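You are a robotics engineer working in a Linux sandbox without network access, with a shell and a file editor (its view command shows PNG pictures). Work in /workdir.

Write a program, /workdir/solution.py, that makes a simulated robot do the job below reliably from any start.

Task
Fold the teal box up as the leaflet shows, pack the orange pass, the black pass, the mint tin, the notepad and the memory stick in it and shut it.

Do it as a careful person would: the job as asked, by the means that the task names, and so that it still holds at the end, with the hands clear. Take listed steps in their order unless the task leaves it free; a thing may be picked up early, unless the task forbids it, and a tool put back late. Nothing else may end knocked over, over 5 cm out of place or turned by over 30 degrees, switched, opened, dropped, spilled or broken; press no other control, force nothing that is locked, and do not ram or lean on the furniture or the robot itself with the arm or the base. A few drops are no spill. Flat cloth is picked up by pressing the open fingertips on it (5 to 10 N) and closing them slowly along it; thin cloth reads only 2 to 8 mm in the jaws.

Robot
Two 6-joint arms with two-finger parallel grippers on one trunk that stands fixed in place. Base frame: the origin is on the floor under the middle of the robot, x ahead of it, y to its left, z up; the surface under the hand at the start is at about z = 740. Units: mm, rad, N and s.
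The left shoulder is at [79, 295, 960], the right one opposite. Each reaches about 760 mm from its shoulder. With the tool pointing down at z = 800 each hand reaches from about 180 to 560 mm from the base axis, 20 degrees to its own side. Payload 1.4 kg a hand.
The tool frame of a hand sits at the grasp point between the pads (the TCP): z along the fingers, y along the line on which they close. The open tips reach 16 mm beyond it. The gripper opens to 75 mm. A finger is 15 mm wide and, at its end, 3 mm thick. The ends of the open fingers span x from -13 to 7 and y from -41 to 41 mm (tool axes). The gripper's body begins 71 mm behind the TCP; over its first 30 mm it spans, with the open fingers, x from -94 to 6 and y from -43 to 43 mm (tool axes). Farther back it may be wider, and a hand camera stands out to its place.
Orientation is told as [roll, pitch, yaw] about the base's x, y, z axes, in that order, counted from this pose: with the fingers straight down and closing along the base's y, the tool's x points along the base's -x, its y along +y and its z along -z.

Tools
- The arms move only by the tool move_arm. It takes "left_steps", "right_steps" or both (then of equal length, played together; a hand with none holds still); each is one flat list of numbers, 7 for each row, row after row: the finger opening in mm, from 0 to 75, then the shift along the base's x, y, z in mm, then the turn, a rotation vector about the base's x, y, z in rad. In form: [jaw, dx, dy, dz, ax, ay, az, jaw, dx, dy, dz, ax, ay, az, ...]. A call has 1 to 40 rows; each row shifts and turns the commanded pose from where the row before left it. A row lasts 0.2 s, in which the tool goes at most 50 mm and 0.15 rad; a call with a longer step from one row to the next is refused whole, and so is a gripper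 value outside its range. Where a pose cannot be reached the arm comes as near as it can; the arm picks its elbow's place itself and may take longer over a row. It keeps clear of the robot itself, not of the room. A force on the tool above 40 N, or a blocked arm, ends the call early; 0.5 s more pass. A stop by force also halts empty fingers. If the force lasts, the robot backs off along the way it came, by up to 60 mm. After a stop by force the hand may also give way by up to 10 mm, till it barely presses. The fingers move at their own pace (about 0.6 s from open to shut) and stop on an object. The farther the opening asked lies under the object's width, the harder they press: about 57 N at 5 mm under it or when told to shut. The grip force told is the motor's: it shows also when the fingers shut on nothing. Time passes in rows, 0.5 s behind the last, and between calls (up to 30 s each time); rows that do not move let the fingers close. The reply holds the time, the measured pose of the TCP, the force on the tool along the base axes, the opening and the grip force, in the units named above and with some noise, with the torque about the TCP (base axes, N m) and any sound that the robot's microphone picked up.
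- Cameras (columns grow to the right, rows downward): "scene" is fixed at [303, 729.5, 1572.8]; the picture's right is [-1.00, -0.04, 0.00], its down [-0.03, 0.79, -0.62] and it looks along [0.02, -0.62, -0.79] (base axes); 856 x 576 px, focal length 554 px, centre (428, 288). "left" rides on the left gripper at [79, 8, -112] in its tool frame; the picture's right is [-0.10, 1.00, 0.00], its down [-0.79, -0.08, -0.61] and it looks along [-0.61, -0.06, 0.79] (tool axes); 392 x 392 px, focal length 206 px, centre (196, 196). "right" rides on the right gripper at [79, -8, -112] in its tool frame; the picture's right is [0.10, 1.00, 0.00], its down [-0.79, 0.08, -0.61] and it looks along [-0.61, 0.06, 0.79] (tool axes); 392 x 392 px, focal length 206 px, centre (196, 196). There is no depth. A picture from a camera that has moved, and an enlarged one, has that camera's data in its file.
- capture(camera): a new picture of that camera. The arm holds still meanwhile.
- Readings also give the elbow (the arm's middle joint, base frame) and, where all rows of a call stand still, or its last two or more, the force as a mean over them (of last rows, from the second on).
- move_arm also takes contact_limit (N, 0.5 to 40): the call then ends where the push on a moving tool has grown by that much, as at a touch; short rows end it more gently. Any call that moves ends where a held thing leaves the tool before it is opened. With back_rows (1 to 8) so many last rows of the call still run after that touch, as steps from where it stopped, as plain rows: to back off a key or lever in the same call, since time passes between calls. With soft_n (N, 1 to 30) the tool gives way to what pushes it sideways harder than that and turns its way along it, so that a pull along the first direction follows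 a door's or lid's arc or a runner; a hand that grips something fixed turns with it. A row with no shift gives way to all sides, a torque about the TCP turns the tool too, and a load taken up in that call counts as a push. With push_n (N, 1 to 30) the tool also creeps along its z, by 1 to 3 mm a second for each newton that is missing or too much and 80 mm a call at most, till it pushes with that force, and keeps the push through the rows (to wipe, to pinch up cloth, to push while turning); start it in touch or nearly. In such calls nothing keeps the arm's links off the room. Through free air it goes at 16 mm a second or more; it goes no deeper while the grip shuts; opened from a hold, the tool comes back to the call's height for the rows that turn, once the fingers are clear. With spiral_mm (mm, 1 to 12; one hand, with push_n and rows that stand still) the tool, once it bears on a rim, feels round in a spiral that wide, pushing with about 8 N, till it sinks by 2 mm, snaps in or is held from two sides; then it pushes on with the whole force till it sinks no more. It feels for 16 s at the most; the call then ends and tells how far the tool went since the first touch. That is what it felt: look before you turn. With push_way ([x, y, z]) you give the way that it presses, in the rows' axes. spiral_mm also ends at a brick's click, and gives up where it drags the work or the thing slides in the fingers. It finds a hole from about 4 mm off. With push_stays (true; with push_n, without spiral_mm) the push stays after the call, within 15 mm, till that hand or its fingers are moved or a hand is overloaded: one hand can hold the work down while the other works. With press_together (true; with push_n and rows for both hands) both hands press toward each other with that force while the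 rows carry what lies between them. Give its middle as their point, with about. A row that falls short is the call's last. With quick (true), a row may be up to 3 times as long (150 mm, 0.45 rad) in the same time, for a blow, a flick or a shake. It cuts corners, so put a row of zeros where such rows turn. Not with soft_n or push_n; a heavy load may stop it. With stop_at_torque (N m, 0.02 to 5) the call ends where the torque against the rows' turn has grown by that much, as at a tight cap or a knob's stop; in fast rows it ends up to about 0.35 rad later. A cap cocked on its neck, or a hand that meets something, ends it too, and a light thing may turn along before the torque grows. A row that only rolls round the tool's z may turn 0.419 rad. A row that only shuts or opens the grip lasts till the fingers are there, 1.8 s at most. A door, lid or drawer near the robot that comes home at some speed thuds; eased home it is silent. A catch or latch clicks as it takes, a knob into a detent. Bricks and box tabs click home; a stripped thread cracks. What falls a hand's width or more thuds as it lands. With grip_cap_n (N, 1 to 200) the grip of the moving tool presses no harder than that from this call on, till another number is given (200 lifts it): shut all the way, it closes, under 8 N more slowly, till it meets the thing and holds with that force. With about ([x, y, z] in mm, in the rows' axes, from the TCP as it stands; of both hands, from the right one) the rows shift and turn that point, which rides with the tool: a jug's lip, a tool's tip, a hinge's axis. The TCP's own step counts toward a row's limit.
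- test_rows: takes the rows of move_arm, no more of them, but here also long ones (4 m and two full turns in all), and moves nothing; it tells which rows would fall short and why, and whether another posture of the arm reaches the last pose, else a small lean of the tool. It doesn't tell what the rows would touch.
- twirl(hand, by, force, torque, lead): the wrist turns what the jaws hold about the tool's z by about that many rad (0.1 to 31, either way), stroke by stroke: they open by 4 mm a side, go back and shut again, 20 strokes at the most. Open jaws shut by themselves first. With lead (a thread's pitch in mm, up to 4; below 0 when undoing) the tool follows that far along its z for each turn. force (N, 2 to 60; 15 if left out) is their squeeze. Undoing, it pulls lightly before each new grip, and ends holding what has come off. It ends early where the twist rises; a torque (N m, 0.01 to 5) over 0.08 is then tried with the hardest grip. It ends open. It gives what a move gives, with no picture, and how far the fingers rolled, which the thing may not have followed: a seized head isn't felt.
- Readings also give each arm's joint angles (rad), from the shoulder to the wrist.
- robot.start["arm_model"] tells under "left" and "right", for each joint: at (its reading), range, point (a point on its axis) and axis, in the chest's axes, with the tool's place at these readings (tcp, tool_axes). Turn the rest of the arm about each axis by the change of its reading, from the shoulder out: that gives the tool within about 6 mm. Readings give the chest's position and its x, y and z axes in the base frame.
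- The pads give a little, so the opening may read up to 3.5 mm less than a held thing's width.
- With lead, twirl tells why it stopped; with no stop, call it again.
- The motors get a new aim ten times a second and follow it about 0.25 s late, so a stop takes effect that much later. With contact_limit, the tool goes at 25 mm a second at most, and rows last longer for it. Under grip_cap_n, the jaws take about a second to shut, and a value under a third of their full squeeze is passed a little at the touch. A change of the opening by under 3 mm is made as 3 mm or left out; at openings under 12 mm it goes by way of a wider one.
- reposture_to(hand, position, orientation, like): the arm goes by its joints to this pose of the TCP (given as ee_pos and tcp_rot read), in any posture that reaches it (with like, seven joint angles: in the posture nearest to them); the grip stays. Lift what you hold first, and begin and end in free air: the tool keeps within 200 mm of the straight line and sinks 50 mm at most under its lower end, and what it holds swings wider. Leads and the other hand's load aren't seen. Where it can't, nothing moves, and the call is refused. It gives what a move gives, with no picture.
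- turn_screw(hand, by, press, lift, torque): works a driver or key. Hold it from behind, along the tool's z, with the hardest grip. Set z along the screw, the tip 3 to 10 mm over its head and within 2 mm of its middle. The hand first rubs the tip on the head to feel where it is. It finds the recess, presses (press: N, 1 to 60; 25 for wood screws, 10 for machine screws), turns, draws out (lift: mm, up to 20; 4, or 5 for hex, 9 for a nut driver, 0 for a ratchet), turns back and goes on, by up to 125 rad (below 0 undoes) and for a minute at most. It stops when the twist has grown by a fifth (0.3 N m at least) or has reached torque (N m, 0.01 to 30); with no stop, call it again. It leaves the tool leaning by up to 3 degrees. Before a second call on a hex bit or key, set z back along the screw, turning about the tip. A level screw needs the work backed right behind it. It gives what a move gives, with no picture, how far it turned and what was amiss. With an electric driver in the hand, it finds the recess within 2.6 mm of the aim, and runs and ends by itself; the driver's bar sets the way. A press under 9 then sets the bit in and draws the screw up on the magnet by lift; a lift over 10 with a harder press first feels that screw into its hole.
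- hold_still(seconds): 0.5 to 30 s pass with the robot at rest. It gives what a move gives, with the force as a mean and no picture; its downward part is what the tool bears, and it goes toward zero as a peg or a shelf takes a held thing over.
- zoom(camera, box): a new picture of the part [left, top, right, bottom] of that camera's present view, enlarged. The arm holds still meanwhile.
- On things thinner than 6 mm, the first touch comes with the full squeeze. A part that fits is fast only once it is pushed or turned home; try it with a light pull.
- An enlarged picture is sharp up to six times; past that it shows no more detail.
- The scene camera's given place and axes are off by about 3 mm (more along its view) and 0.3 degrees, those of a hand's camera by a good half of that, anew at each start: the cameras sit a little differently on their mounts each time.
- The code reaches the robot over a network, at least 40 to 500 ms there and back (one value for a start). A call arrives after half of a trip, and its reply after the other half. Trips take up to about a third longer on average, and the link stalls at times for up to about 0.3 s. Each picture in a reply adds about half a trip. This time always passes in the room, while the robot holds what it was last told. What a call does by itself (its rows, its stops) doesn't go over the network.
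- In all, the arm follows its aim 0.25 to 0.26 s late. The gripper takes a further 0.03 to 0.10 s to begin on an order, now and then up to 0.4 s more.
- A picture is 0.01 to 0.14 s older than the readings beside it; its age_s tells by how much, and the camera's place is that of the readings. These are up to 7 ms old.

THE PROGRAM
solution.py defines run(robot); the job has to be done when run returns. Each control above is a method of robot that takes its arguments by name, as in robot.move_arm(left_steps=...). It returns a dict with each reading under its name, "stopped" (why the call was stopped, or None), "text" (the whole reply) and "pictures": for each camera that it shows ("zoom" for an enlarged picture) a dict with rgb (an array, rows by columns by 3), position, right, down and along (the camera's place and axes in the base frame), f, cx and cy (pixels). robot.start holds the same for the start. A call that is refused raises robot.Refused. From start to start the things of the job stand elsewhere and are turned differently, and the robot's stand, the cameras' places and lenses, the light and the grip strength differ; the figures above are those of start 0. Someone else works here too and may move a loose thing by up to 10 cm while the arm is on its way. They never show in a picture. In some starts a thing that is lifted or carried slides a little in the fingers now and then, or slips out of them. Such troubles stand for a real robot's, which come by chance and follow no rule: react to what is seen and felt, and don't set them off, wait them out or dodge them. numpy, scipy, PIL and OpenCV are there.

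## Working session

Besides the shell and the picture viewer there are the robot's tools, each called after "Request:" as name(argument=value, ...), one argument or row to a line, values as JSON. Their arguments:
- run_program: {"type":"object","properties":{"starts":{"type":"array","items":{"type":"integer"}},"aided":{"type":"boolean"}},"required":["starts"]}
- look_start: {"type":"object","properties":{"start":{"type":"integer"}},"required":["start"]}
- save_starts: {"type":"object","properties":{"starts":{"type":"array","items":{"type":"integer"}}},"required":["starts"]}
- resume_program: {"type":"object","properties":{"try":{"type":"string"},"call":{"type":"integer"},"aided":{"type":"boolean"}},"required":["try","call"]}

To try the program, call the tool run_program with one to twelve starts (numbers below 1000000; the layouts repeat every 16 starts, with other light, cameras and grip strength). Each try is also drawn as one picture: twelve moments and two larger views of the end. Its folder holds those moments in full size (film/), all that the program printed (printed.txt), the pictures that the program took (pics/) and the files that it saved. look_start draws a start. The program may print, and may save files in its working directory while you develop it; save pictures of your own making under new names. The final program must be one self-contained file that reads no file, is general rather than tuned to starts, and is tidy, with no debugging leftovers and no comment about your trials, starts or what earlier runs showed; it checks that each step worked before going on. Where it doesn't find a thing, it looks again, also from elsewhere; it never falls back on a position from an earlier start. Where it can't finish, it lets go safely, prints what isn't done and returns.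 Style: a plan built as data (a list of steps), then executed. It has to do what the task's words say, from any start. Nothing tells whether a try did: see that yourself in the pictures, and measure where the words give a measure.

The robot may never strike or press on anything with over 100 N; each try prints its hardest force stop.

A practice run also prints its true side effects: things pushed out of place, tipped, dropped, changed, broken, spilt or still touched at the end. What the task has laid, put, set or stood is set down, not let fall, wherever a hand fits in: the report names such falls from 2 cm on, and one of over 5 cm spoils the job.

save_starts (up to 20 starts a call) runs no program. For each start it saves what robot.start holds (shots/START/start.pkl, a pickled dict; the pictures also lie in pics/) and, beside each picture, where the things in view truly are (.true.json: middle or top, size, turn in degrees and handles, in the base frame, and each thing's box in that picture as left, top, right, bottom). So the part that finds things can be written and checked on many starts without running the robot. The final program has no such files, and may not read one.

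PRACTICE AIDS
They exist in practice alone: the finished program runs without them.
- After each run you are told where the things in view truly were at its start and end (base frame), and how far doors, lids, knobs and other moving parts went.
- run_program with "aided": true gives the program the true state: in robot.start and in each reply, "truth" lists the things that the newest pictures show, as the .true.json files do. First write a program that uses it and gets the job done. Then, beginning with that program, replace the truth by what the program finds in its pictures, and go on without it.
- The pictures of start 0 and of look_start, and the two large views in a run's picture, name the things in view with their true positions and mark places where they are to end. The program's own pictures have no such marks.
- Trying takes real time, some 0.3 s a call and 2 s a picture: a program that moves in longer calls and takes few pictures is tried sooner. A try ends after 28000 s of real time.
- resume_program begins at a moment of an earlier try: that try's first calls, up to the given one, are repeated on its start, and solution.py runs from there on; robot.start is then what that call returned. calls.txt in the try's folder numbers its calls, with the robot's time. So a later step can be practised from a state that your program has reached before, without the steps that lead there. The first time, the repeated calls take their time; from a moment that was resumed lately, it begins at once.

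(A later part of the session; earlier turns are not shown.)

View /workdir/runs/123_start292/film.png

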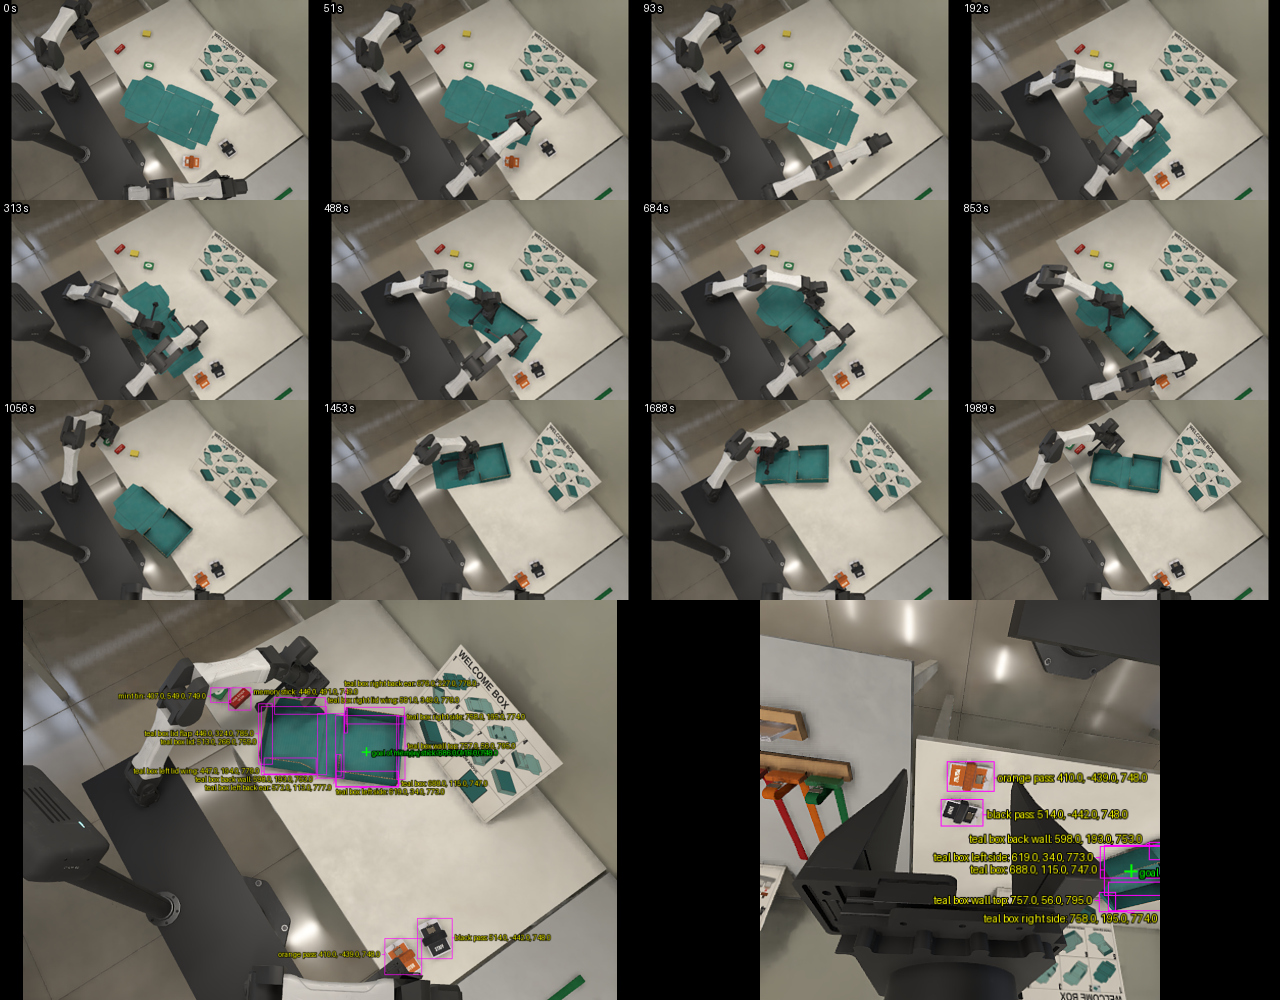

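```bash
cd /workdir; cmp solution.py solution_122.py && echo same; wc solution.py; ls runs | tail -15
```

```text
same
  2362  15484 123775 solution.py
120_start283
121_start359
122_start359
123_start284
123_start285
123_start286
123_start287
123_start288
123_start289
123_start290
123_start291
123_start292
123_start293
123_start294
123_start298
```

```bash
cd /workdir/dev; python3 packed.py 123; ls -la /tmp/a.png; wc -l *.py | tail -80
```

```text
-rw-r--r-- 1 agent agent 1449132 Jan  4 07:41 /tmp/a.png
   227 arms.py
    93 box.py
    14 calls.py
    17 corr.py
    39 dry.py
    13 dry_back.py
    17 dry_far.py
    13 dry_far2.py
    12 dry_sb.py
    25 dry_sb2.py
    12 dry_stand.py
     8 ed.py
    10 ends.py
    12 exp.py
    44 exp_070_tuck.py
    12 exp_base.py
   214 eyes.py
     8 fb.py
    10 fin.py
    39 final.py
    12 flp.py
   181 geo.py
   102 harness.py
    24 lay.py
    18 load.py
   190 look.py
    14 maps.py
   209 moves.py
    20 packed.py
    13 pics.py
    15 pv.py
     7 res.py
   129 room.py
     5 setmain.py
     9 sheet.py
    14 side.py
    18 sm.py
    93 survey.py
    13 t.py
    30 tb.py
    12 tb2.py
    80 things.py
    22 tk.py
    17 tools.py
    12 tr.py
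     6 tx.py
    52 vt.py
    11 vw.py
   200 ways.py
   767 work.py
  3134 totalTraceback (most recent call last):
  File "/workdir/dev/packed.py", line 17, in <module>
    f=[b for b in best if b[0]>.6*top][-1][2]
      ~~~~~~~~~~~~~~~~~~~~~~~~~~~~~~~~^^^^
IndexError: list index out of range
```

```bash
cd /workdir/dev; cat packed.py; cat work.py
```

```text
import sys,glob,cv2,numpy as np,os,json
# for each try, the late hand-camera picture that shows most of the packed box (orange + mint + yellow + red within teal)
ims=[]
for d in sorted(glob.glob(f'/workdir/runs/{sys.argv[1]}_start*')):
    fs=sorted(glob.glob(d+'/pics/*_left.png')+glob.glob(d+'/pics/*_right.png'),key=lambda f:int(os.path.basename(f).split('_')[0]))[-36:]
    best=None
    for k,f in enumerate(fs):
        im=cv2.imread(f); h,s,v=cv2.split(cv2.cvtColor(cv2.GaussianBlur(im,(0,0),1),cv2.COLOR_BGR2HSV))
        orange=((h>6)&(h<20)&(s>120)&(v>70)).sum(); red=(((h<5)|(h>170))&(s>110)&(v>50)).sum(); yellow=((h>21)&(h<38)&(s>80)&(v>80)).sum()
        teal=((h>78)&(h<100)&(s>50)).mean()
        sc=(orange*red*yellow)**(1/3)*(teal>.1)
        j=json.load(open(f[:-3]+'json'))
        ims_k=(sc,k,f)
        if best is None: best=[]
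        best.append(ims_k)
    top=max(b[0] for b in best)
    f=[b for b in best if b[0]>.6*top][-1][2]
    im=cv2.imread(f); cv2.putText(im,d.split('start')[-1]+' '+os.path.basename(f),(3,16),0,.6,(0,0,255),2); ims.append(im)
while len(ims)%4: ims.append(ims[0]*0)
cv2.imwrite('/tmp/a.png',np.vstack([np.hstack(ims[k:k+4]) for k in range(0,len(ims),4)]))


# ---------------------------------------------------------------- getting the box and the hands ready

class Job:
    """The robot at its table."""

    def __init__(self, robot):
        self.body, self.room = Body(robot), Room(Box(HOME))
        self.hands = Hands(self.body, self.room)
        self.eyes = Eyes(self.hands)
        self.content, self.doubted = 0.0, HOME
        self.done, self.ahead, self.chosen, self.failed = [], [], [], []

    def settle(self, step):
        """The best strokes for a step. Where the arms lack room for it or for those ahead, the box is slid first."""
        for slides_left in range(4, -1, -1):
            box, tasks = Box(HOME, self.room.box.angles), []
            for coming in {id(coming): coming for coming in [step] + self.ahead}.values():
                tasks.append(coming.ways(box, self.room))
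                box = box.folded(coming.result)
            for ways in filter(None, tasks[0]):
                ways.shun(self.failed)
            here = [self.hands.best(*task, self.room.box.frame @ inv(HOME)) for task in tasks]
            score = min(map(score_of, here)) if self.room.safe(self.room.box.frame) > 0 else -1
            flat = self.room.box.angles["back wall"] < 6
            frame = self.better_place(tasks, score) if score < self.content and slides_left and flat else None
            say(" settle", np.round([h[0] for h in here], 2).tolist(), *[f"{s.hand[0]}{s.how}" for s in here[0][1]], "" if frame is None else xyyaw(frame))
            if frame is None:
                break
            self.slide(frame)
            self.content = 0.08 * slides_left
        if not here[0][1]:
            raise Trouble("the arms have no room")
        self.content, self.ahead, self.chosen = min(here[0][0] - 0.15, 0.3), [], [stroke.how for stroke in here[0][1]]
        return here[0][1]

    def path_to(self, frame):
        """The box's states on its way to a frame."""
        box, middle = self.room.box, pose((0, 110, 0))
        return [box] + [Box(step @ inv(middle), box.angles) for step in between(box.frame @ middle, frame @ middle, 40, 0.2, 2)]

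    def better_place(self, tasks, score):
        """The frame at which the box best suits some tasks, if getting it there is worth it."""
        room, hands, options = self.room, self.hands, []
        square = np.pi * np.round(yaw_of(room.box.frame) / np.pi)
        things = {name: footprint(name, frame) for name, frame in room.things.items() if frame[2, 3] == TABLE}
        for x, y, yaw in grid(range(335, 520, 20), range(-180, 181, 30), np.radians((-20, -10, 0, 10, 20))):
            frame = flat_pose(x, y, square + yaw)
            if room.safe(frame) > 20 and distance(room.box.frame, frame, 0) < 220 and distance(room.box.frame, frame) > 10:
                near = [name for name, points in things.items() if room.box.distances(put(room.box.frame @ inv(frame), points)).min() < 16]
                cost = 0.06 + distance(room.box.frame, frame, 250) / 1000 + 0.2 * len(near)
                options += [(1 - cost, cost, frame)] * ("leaflet" not in near)
        for ways in filter(None, sum(tasks, ())):
            options = [(min(hope, hands.hope(ways, frame @ inv(HOME)) - cost), cost, frame) for hope, cost, frame in options]
            options = [option for option in options if option[0] > max(score, -0.4)]
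        best = (score, None)
        for k, (hope, cost, frame) in enumerate(sorted(options, key=score_of, reverse=True)):
            if hope < best[0] + 0.05 or k >= (16 if best[0] > 0.2 else 150):
                break
            cleared = room.in_the_way(self.path_to(frame)[1:])
            for task in tasks:
                if hope > best[0] + 0.05:
                    hope = min(hope, hands.best(*task, frame @ inv(HOME), cleared)[0] - cost)
            if hope > best[0] + 0.05 and all(self.free_spots(name, self.path_to(frame)) for name in cleared):
                best = (hope, frame)
        return best[1]

    def slide(self, frame):
        """Slides the box to a frame, with one hand pressed on its floor and the other on its lid."""
        hands = self.hands
        for name in self.room.in_the_way(self.path_to(frame)[1:]):
            self.eyes.inspect(name)
            self.bring(name, self.path_to(frame))
        boxes = self.path_to(frame)
        score, pair = hands.best(presses("lid", grid((-60, 0, 60), (200, 275)), boxes, 9, 4),
                                 presses("floor", grid((-55, 0, 55), (-45, 10)), boxes, 9, 4), np.eye(4))
        say(" slide", round(score, 2), *[f"{s.hand[0]}{s.how}" for s in pair])
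        if not pair or self.room.in_the_way(boxes[1:], 3):
            raise Trouble("the hands can't slide the box")
        hands.arrive({s.hand: s.come[0].pose for s in pair}, dict.fromkeys(HANDS, 0))
        hands.together({s.hand: s.press[0].landing() for s in pair})
        for k in [*range(1, len(boxes)), -1, -1, -1]:
            ends = {s.hand: (hands.arm[s.hand].goal, s.press[k].pose) for s in pair}
            rows = max(distance(*poses, 0) for poses in ends.values()) // 8 + 1
            if k > 0 or max(np.hypot(*hands.lag(hand)[:2]) for hand in HANDS) > 4:
                for hand, arm in hands.arm.items():
                    arm.trim[:2] += np.clip(0.8 * hands.lag(hand)[:2], -10, 10)
                hands.together({s.hand: [s.press[k]._replace(pose=p, pace=12) for p in between(*ends[s.hand], 99, 9, rows)] for s in pair})
        for arm in hands.arm.values():
            arm.trim = np.zeros(6)
        hands.together({s.hand: [s.press[-1]._replace(push=s.press[0].push)] * 2 + s.press[-1].lifting() + [s.press[-1].hover(85)] for s in pair})
        self.room.box = boxes[-1]
        self.eyes.see()

    def approach(self, step):
        """Takes the hands over the start of a step's strokes, and gives the strokes as aimed by a look from there."""
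        strokes = self.settle(step)
        for _ in range(3):
            planned, goals = self.room.box, {s.hand: s.come[0].pose for s in strokes}
            far = lambda: max(distance(self.hands.arm[s.hand].goal, goals[s.hand]) for s in strokes) > 60
            unseen = far()
            self.hands.only(goals, {s.hand: s.jaw for s in strokes})
            if unseen:
                self.eyes.see()
            if np.abs(self.room.box.corners() - planned.corners()).max() > 14:
                strokes = self.settle(step)
            elif not far():
                break
        self.hands.only({s.hand: s.come[0].pose for s in strokes}, {s.hand: s.jaw for s in strokes})
        return [s.placed(s.hand, self.eyes.move_for(s.hand)) for s in strokes]

    def take_hold(self, step):
        """Has one hand hold the box and takes the other to its work."""
        work, hold = self.approach(step)
        point = hold.press[0]
        if hold.jaw:
            shut = point._replace(jaw=1)
            self.hands.follow(hold.hand, hold.come + [point.clear(FREE, 10)] * 2 + [shut.clear(FREE)] * 6 + [shut], grip_cap_n=20)
        else:
            self.hands.follow(hold.hand, hold.come + point.landing())
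        self.hands.follow(work.hand, work.come)
        return work, hold

    def let_go(self, work, hold):
        self.hands.relax(work.hand, work.leave)
        point = hold.press[0]
        self.hands.relax(hold.hand, ([point.clear(FREE)._replace(jaw=hold.jaw)] * 4 if hold.jaw else point.lifting()) + hold.come)

    def suited(self, name, frames, boxes, least):
        """The best of some frames for a thing, in easy reach and clear of the box in some states, each with a dislike."""
        room, spots = self.room, []
        for frame in frames:
            points = footprint(name, frame)
            others = min(off_block(points, thing, SIZES[other]).min() for other, thing in room.things.items() if other != name)
            from_box = min(box.distances(points).min() for box in boxes)
            if min(others, from_box) > least and frame[0, 3] >= max(room.edge + 40, 260) and room.span[0] <= frame[1, 3] <= room.span[1]:
                spots.append((frame, (max(130 - from_box, 0) + max(50 - others, 0) + max(stretch(frame) - 490, 0)) / 150 + abs(frame[0, 3] - 400) / 700))
        return sorted(spots, key=lambda spot: spot[1])[:5]

    def free_spots(self, name, boxes):
        """Frames on the table to which a thing may be carried, each with a dislike."""
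        now = self.room.things[name]
        arm = self.hands.arm[nearer(now[:3, 3])]
        places = grid(range(270, 565, 25), arm.side * np.arange(max(np.multiply(self.room.span, arm.side)), 150, -35))
        spots = []
        for turn in (0, -0.6, 0.6, np.pi / 2):
            frames = [flat_pose(*place, yaw_of(now) + turn + np.radians(bearing(arm, place) - bearing(arm, now[:, 3]))) for place in places]
            spots += [(frame, dislike + abs(turn) / 5) for frame, dislike in self.suited(name, [f for f in frames if stretch(f) < 520], boxes, 20)]
        return spots

    def bring(self, name, boxes=None):
        """Puts a thing where it is easy to take, clear of the box; one that no hand can grip is drawn along the table."""
        hands, room, frame = self.hands, self.room, self.room.things[name]
        boxes = boxes or [room.box.folded({"back wall": 0, "lid": 0})]
        if not self.carry(name, self.free_spots(name, boxes)) and frame[2, 3] == TABLE:
            goals = self.suited(name, [pose(80 * rot(turn * UP)[:, 0]) @ frame for turn in np.radians(range(0, 360, 30))], boxes, 8)[:3]
            heading = bearing(hands.arm[nearer(frame[:3, 3])], frame[:, 3])
            for work in hands.best(drags(room.box, name, frame, heading, goals).shun(self.failed), None, np.eye(4))[1] if goals else ():
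                say(" drag", name, work.how)
                hands.only({work.hand: work.come[0].pose}, {work.hand: 0})
                top, end = work.press
                hands.follow(work.hand, top.landing() + [end] + end.lifting() + [end.hover()])
                room.things[name] = pose(gap(top.pose, end.pose)[:3] * (1, 1, 0)) @ frame
                self.eyes.inspect(name)
                self.failed += [work.how] * int(distance(frame, room.things[name], 0) < 25)

    def carry(self, name, goals):
        """Carries a thing to one of some frames. Tells whether a hand had room for that."""
        hands, room, eyes = self.hands, self.room, self.eyes
        packed = {other: frame for other, frame in room.things.items() if frame[2, 3] > TABLE and other != name}
        ways = carries(room.box, name, room.things[name], goals, packed.items()) if goals else None
        strokes = hands.best(ways, None, np.eye(4), packed)[1] if ways else []
        if not strokes:
            return False
        (work,) = strokes
        hand, arm, (_, goal) = work.hand, hands.arm[work.hand], work.how
        say(" carry", name, hand, work.how[0], "lean", np.degrees(np.arccos(-work.take[0].pose[2, 2])).round(), xyyaw(goal).round())
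        take, up = self.pick(name, work)
        width, lay, over, other = arm.width, work.lay[0], work.over[0], hands.arm[OTHER[hand]]
        load = put(inv(take.pose), footprint(name, room.things[name]))
        path = hands.route(hand, up.pose, over.pose, width, balls(other, other.goal, 75)[0], load, [name])[1]
        if self.body.move({hand: [up._replace(pace=8)] + [Point(step, pace=25) for step in path] + [over]}):
            self.body.anchor(hand)
            lay, over, goal = take, up, room.things[name]
        elif goal[2, 3] > TABLE:
            planned = room.box.frame
            eyes.see(visits=0)
            goal, lay = room.box.frame @ inv(planned) @ goal, lay.placed(eyes.move_for(hand, planned))
        hands.follow(hand, [over, lay.clear(24 * UP, 10)])
        arm.trim[:2] += np.clip(hands.lag(hand)[:2], -4, 4)
        hands.follow(hand, [lay.clear(9 * UP, 6), lay._replace(pace=3), lay])
        if arm.width < width - 9:
            raise Trouble(f"the {name} slipped out")
        room.things[name] = goal
        room.laid.add(name)
        lay = lay.clear(-UP * min(hands.lag(hand)[2] + 1, 0))
        hands.follow(hand, [lay] + [lay._replace(jaw=arm.width + 8)] * 4)
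        hands.follow(hand, [lay.clear(20 * UP, 6), over, over.hover(95)._replace(jaw=75)])
        view = eyes.take(hand)
        for other in packed:
            eyes.spot(other, view)
        if not eyes.spot(name, view):
            eyes.inspect(name)
        return True

    def pick(self, name, work):
        """Grips a thing after a last look at it. Gives the point of the grip, and one above it."""
        hands, room, (width, _) = self.hands, self.room, work.how
        planned = room.things[name]
        hands.only({work.hand: work.come[0].pose}, {work.hand: 75})
        likeness = self.eyes.spot(name, self.eyes.take(work.hand), 0.5)
        seen = min((room.things[name] @ pose(r=rot(half * UP)) for half in (0, np.pi)), key=lambda frame: distance(frame, planned))
        stayed = distance(seen, planned, 50) < 15
        if likeness < 0.8:
            # A poor match can only confirm the place; failing that, it takes two close looks that agree.
            stayed = likeness and distance(seen, planned, 0) < 10 or distance(self.doubted, planned, 0) < 10
            seen = self.doubted = room.things[name] = planned
        if not stayed:
            raise Trouble(f"the {name} may have moved")
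        take, up = (point.placed(seen @ inv(planned)) for point in work.take + work.come)
        wide = min(width + (10 if seen[2, 3] > TABLE else 24), 75)
        room.laid.discard(name)
        hands.follow(work.hand, [point._replace(jaw=wide) for point in (up, up, take.clear(22 * UP), take.clear(FREE, 4), take.clear(FREE))])
        hands.follow(work.hand, [take.clear(FREE)._replace(jaw=0)] * 7, grip_cap_n=10)
        say("  grip", hands.arm[work.hand].width, hands.lag(work.hand).round())
< truncated lines 247-471 >
...[work.hand]
        hands.follow(hand, work.roll, grip_cap_n=20)
        say("  roll", arm.width, *map(tangle, FRONT), hands.lag(hand).round())
        for again in (False, True, True) if np.hypot(*hands.lag(hand)[:2]) < 11 else ():
            if 14 <= arm.width < 30 or not again:
                hands.follow(hand, [work.pinch[0]._replace(jaw=arm.width + 12)] * 4 * again + work.pinch[:1] * 4, grip_cap_n=36)
                say("  swung", arm.width, *map(tangle, FRONT), hands.lag(hand).round())
                hands.follow(hand, work.pinch[1:] * 3)
                say("  pinch", arm.width, *map(tangle, FRONT), hands.lag(hand).round())
        if arm.width < 14 and hands.lag(hand)[2] > -27:
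            hands.follow(hand, [work.pinch[1]._replace(jaw=13)] * 3)
            hands.follow(hand, work.tilt)
            self.seat(hands, arm, work.seat[0])
        else:
            work.leave = [work.roll[-1].clear(FREE)._replace(jaw=75)] * 4 + work.come[:1]
        job.let_go(work, hold)
        self.check(job, {self.name: 55, "wall top": 50, "inner wall": 50})

    def seat(self, hands, arm, point):
        """Presses the wall's top till the tabs click, while a light grip keeps them over their slots."""
        def press(jaw, cap):
            raised = point.clear(5 * UP, 6)
            hands.follow(arm.hand, [raised] + [raised._replace(jaw=13)] * 3 + [raised._replace(jaw=jaw)] * 5, grip_cap_n=cap)
            hands.follow(arm.hand, [point._replace(push=-force * UP) for force in (0, 24, 24, 28, 28, 31, 31, 0)])
            say("  seat", jaw, arm.width, arm.squeeze, *map(tangle, FRONT), hands.body.heard)

        for jaw, cap in [(6.5, 12), (8.8, 36), (0, 12)] * 4:
            if hands.body.heard.count("click") < 2:
                press(jaw, cap)
        press(10, 36)

    def check(self, job, expected):
        if "click" in job.body.heard:
            job.room.box = job.room.box.folded(LATCHED)
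            job.eyes.see()
        else:
            super().check(job, expected)
            if job.room.box.angles[self.name] > 80:
                job.room.box = job.room.box.folded({"wall top": 60, "inner wall": 95})


class RaiseBack(Step):
    """One hand takes the lid by a wing and draws it up, and the back wall with it, so that its crease gives."""
    result = {"back wall": 14, "lid": -3}
    ranges = {"back wall": (0, 45)}

    def ways(self, box, room):
        crease, strokes = box.creases[self.name], []
        for wing, last in grid(("left lid wing", "right lid wing"), (0, 12, 24)):
            def point(back, pull, jaw):
                state = box.folded({self.name: back})
                r = leaning(crease, 180, np.interp(back, (0, 80), (-15, last)), 0)
                spot = put(state.poses[wing], (30, 8 if "left" in wing else -8, 0))
                return Point(at(spot, r, (0, 0, 6)), state.poses["lid"][:3, :3] @ (pull, 0, pull), 8, state, FREE, jaw)
            first, end = point(box.angles[self.name], 0, 28), point(22, 0, 28)
            lift = [point(back, pull, 1) for back, pull in ((15, 2), (30, 2), (45, 2), (self.peak, 2), (40, 0), (22, 0))]
            strokes.append(Stroke(28, [wing], (24 - last) / 150, (wing, last), come=[first.clear(-60 * first.pose[:3, 2]), first],
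                                  lift=lift, leave=[end] * 4 + [end.clear(-70 * end.pose[:3, 2])]))
        return Ways(strokes), floor_holds(box, lift[3].box, 20, grid((-60, 0, 60), (-35, 0)))

    def do(self, job):
        work, hold = job.take_hold(self)
        job.hands.follow(work.hand, [work.come[-1]._replace(jaw=1)] * 5, grip_cap_n=20)
        job.hands.follow(work.hand, work.lift)
        job.let_go(work, hold)
        self.check(job, self.result)


class StandBack(Step):
    """One hand pushes the lid till the back wall stands upright, and keeps it there a while; the other holds the box down."""
    result = {"back wall": 42, "lid": 0}
    ranges = {"back wall": (10, 70), "lid": (-10, 20)}
    names = ("back wall", "lid")

    def ways(self, box, room):
        # The fingertips have to get under the lid's end, so they aim low.
        strokes, box = [], box.folded({self.name: min(box.angles[self.name], RaiseBack.result[self.name])})
        for dislike, how, _, come, swing in lid_pushes(box, lid_path(box)[:-2]):
            strokes.append(Stroke(0, LID, dislike, how, come=come, swing=swing, leave=[point.clear(FREE, 10) for point in (come + swing)[::-1]]))
        overhanging = box.folded({self.name: 90, "lid": 19})
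        return Ways(strokes), floor_holds(box, overhanging, 20, grid((-60, 0, 60), (-58, -45)))

    def do(self, job):
        work, hold = job.take_hold(self)
        job.hands.follow(work.hand, work.swing)
        job.body.wait(5)
        say("  stood", lstate(), job.hands.lag(work.hand).round())
        job.let_go(work, hold)
        self.check(job, self.result)


@dataclass
class Fetch:
    """A thing that lies at the end of the arms' reach is put nearer."""
    name: str
    ahead, tries, slack, result = 0, 5, 6, {}

    def lack(self, room):
        return float(stretch(room.things[self.name]) > 535)

    def do(self, job):
        job.eyes.inspect(self.name)
        job.bring(self.name)
        job.eyes.inspect(self.name)

    def check(self, job, expected):
        job.eyes.see()
        job.eyes.inspect(self.name)


@dataclass
class Pack(Fetch):
    """A hand lays a thing on the box's floor, at a place and a yaw of the box's axes, clear of the lid's wings and flap."""
    place: tuple
    yaw: float
    tries = 8

    def goals(self, frame):
        return [(frame @ pose((*self.place, CARD), rot(np.radians(self.yaw + half) * UP)), 0) for half in (0, 180)]

    def ways(self, box, room):
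        goals = self.goals(box.frame)
        return carries(box, self.name, goals[0][0], goals[:1], hands=[nearer(room.things[self.name][:3, 3])]), None

    def lack(self, room):
        u, v, _ = put(inv(room.box.frame), footprint(self.name, room.things[self.name])).T
        return max(np.abs(u).max() - 94, -76 - v.min(), v.max() - 88, self.name not in room.laid)

    def do(self, job):
        def spare(frame):
            points = footprint(self.name, self.goals(frame)[0][0])
            return min([6] + [off_block(points, room.things[other], size).min() for other in room.laid - {self.name} for size in blocks(other)])

        room = job.room
        job.eyes.inspect(self.name)
        frames = [room.box.frame @ pose((aside, 0, 0)) for aside in range(-6, 7, 2)]
        if not job.carry(self.name, self.goals(max(frames, key=lambda frame: spare(frame) - distance(frame, room.box.frame) / 3))):
            job.bring(self.name)


class Shut(Step):
    """One hand pushes the back wall up and the lid over; the other holds the front wall, then tucks the flap in behind it."""
    result = dict.fromkeys((*LID, "left back ear", "right back ear"), 91)
    ranges = {("back wall", "lid"): (0, 184), "back wall": (0, 92), "lid": (-10, 94)}
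    names, tries = ("back wall", "lid"), 4

    def ways(self, box, room):
        return Ways(list(self.swings(box))), Ways(list(self.tucks(box)))

    def swings(self, box):
        back, lid = box.angles["back wall"], box.angles["lid"]
        bent = [(back, lid, 145), (max(back, 70), lid, 145), (92, 58, 145), (91, 58, 110)]
        steps, behind, palm = (lid_path(box), 50, ()) if lid < 12 else (bent, 130, ("palm",))
        for dislike, how, point, come, swing in lid_pushes(box, steps + [(90, 57, 60)], behind):
            shut = [point(90, angle, 60)._replace(pace=3) for angle in (65, 67, 72, 76, 81, 86, 91)]
            yield Stroke(0, LID + palm, dislike, how, come=come, swing=swing, lower=shut[:5], shut=shut[5:])

    def tucks(self, box):
        front = box.creases["front wall"]
        # the fingertips' place before the front wall and their height, their push, their pace
        path = ((16, 70, 0, 10), (26, 109, 0, 10), (5, 107, 0, 6), (-16.5, 90, 3.5, 6), (-15, 75, 3, 3), (-13.5, 64, 3, 3),
                (-12, 61, 2, 2.5), (8, 66.5, 0, 4), (58, 98, 0, 15))
        for how in grid((-90, 90), (-18, 0, 18), (-45, 0, 45)):
            yaw, tilt, along = how
            r = leaning(front, yaw, -47, tilt)
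            press = Point(tiptoe(put(front, (-3.6, along, 55.5)), r), -15 * UP, 8, box)
            points = [Point(at(put(front, (out, along, height)), r), -force * front[:3, 0], pace, box) for out, height, force, pace in path]
            yield Stroke(0, (*FRONT, "left front ear", "right front ear"), abs(tilt) / 100 + abs(along) / 500, how,
                         come=[press.hover(100)], rise=points[:2], tuck=points[2:7], leave=points[7:], press=[press])

    def do(self, job):
        work, hold = job.take_hold(self)
        hands = job.hands
        hands.follow(work.hand, work.swing)
        say("  swing", lstate(), hands.lag(work.hand).round())
        tucked = hands.lag(work.hand)[2] > -18 and self.tuck(job, work, hold)
        hands.follow(hold.hand, hold.leave)
        if tucked:
            hands.follow(work.hand, work.shut + [work.shut[-1]._replace(push=-10 * UP)] * 2)
            job.body.wait(12)
            say("  91", lstate(), hands.lag(work.hand).round())
            hands.relax(work.hand, work.shut[-1].lifting())
        hands.relax(work.hand, [point.clear(FREE) for point in (work.come + work.swing)[::-1]])
        self.check(job, self.result if tucked else {"back wall": 35, "lid": 30})

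    def tuck(self, job, work, hold):
        """Brings the lid down while a finger pushes the flap in, the farther the longer it stands on the wall. Tells if it went in."""
        def sunk():
            return hands.lag(work.hand)[2] > max(-6, hands.lag(hold.hand)[2] - 12)

        hands, arm = job.hands, job.hands.arm[work.hand]
        job.room.box = job.room.box.folded({"back wall": 90, "lid": 57})
        job.eyes.see({"lid": (48, 66)}, visits=0)
        plate, late = job.room.box.poses["lid"], np.radians(np.clip(56.5 - job.room.box.angles["lid"], -5, 3))
        work.lower, work.shut = ([point.placed(pose(113 * late * plate[:3, 2])) for point in part] for part in (work.lower, work.shut))
        hands.follow(hold.hand, [hold.press[0].clear(3 * UP)] + hold.rise)
        for lid, flap in zip(work.lower, hold.tuck):
            hands.together({work.hand: [lid], hold.hand: [flap]})
            if hands.lag(work.hand)[2] < -1 and lid.box.angles["lid"] < 74:
                arm.trim[2] = max(arm.trim[2] + hands.lag(work.hand)[2] - 1, -12)
                hands.follow(work.hand, [lid])
            say("  tuck", lstate(), hands.lag(work.hand).round(), hands.lag(hold.hand).round())
        for more in range(4, 29, 4):
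            if not sunk():
                hands.together({work.hand: [work.lower[2]], hold.hand: [flap.placed(pose(more * unit(flap.push)))] * 2})
                hands.follow(work.hand, [lid])
                say("  more", lstate(), hands.lag(work.hand).round(), hands.lag(hold.hand).round())
        if sunk():
            return True
        hands.relax(work.hand, work.swing[-1:])
        return False


class PressHome(Step):
    """One hand presses the shut lid straight down and, if the box hangs over the table's edge, draws it on by the lid."""
    result, ranges, tries, slack, pressed = {}, Shut.ranges, 3, 60, False

    def overhang(self, room):
        return room.edge - room.box.corners()[..., 0].min() - self.enough

    def lack(self, room):
        return max(self.overhang(room), not self.pressed)

    def ways(self, box, room):
        away, overhang, height = room.box.frame[0, :3], self.overhang(room), LENGTH["back wall"]
        if overhang <= 0:
            return presses("lid", grid((-40, 0, 40), [0]), [box], 9, 0, height), None
        after = Box(box.frame @ pose(min(overhang + 30, 120) * away), box.angles)
        return presses("lid", [reach * away[:2] for reach in (40, 60)], [box, after], 9, 5, height), None

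    def do(self, job):
        (work,) = job.approach(self)
        start, end = work.press[0], work.press[-1]
        job.hands.follow(work.hand, work.come + start.landing() + [end, end._replace(push=start.push)])
        say("  drawn", lstate(), job.hands.lag(work.hand).round())
        job.hands.follow(work.hand, end.lifting() + [end.hover(120)])
        self.pressed = True
        self.check(job, self.result)


PACKING = [
    Pack("orange pass", place=(-55, -21), yaw=0),
    Pack("black pass", place=(55, -21), yaw=0),
    Pack("mint tin", place=(-37, 56), yaw=0),
    Pack("notepad", place=(39, 56), yaw=0),
    Pack("memory stick", place=(0, -10), yaw=90),
]
EARS = [
    Push("left front ear", peak=142, enough=74, ahead=1),
    Push("left back ear", peak=158, enough=87),
    Push("right front ear", peak=137, enough=74, ahead=1),
    Push("right back ear", peak=158, enough=87),
]
WINGS = [
    Fold("right lid wing", peak=157, enough=87),
    Fold("left lid wing", peak=161, enough=87),
]
# A step that comes a second time is looked at afresh, and done again only if it has come undone.
PLAN = [
    *[Fetch(step.name) for step in PACKING],
    Fold("right side", peak=112, enough=50, ahead=1),
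    Push("right side", peak=155, enough=86),
    Fold("left side", peak=112, enough=50, ahead=1),
    Push("left side", peak=155, enough=86),
    *EARS,
    Fold("wall top", peak=112, enough=48, ahead=6),
    *EARS,
    RaiseFront("front wall", peak=80, enough=25),
    RollIn("front wall", enough=265),
    *WINGS,
    Fold("lid flap", peak=133, enough=72),
    *WINGS,
    RaiseBack("back wall", peak=58, enough=8, ahead=12),
    StandBack("back wall", enough=28),
    *PACKING,
    *PACKING,
    Shut("lid", enough=174),
    PressHome("lid", enough=12),
    Shut("lid", enough=170),
]


def run(robot):
    job, plan = Job(robot), copy.deepcopy(PLAN)
    try:
        job.eyes.survey()
        execute(job, plan)
    except Exception as trouble:
        print(f"Not done: {', '.join(f'{type(step).__name__} {step.name}' for step in plan)}; {trouble}.")
        job.hands.retreat()


def execute(job, plan):
    """Takes the steps off the plan as they get done."""
    while plan:
        step = plan[0]
        if stage(job, plan): return  # DEV
        job.content, job.failed = 0.55, []
        job.ahead = [coming for coming in plan[1:1 + step.ahead] if coming not in job.done]
        doubtful = step in job.done
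        for _ in range(step.tries):
            try:
                if doubtful:
                    step.check(job, {})
                if step.lack(job.room) <= 0:
                    break
                doubtful = False
                step.do(job)
            except Trouble:
                say("TROUBLE", sys.exc_info()[1])
                doubtful = True
                job.failed += job.chosen
                job.hands.retreat()
        if step.lack(job.room) > step.slack:
            raise Trouble(f"the {step.name} doesn't stay as it should")
        job.done.append(plan.pop(0))
    job.hands.only()
```

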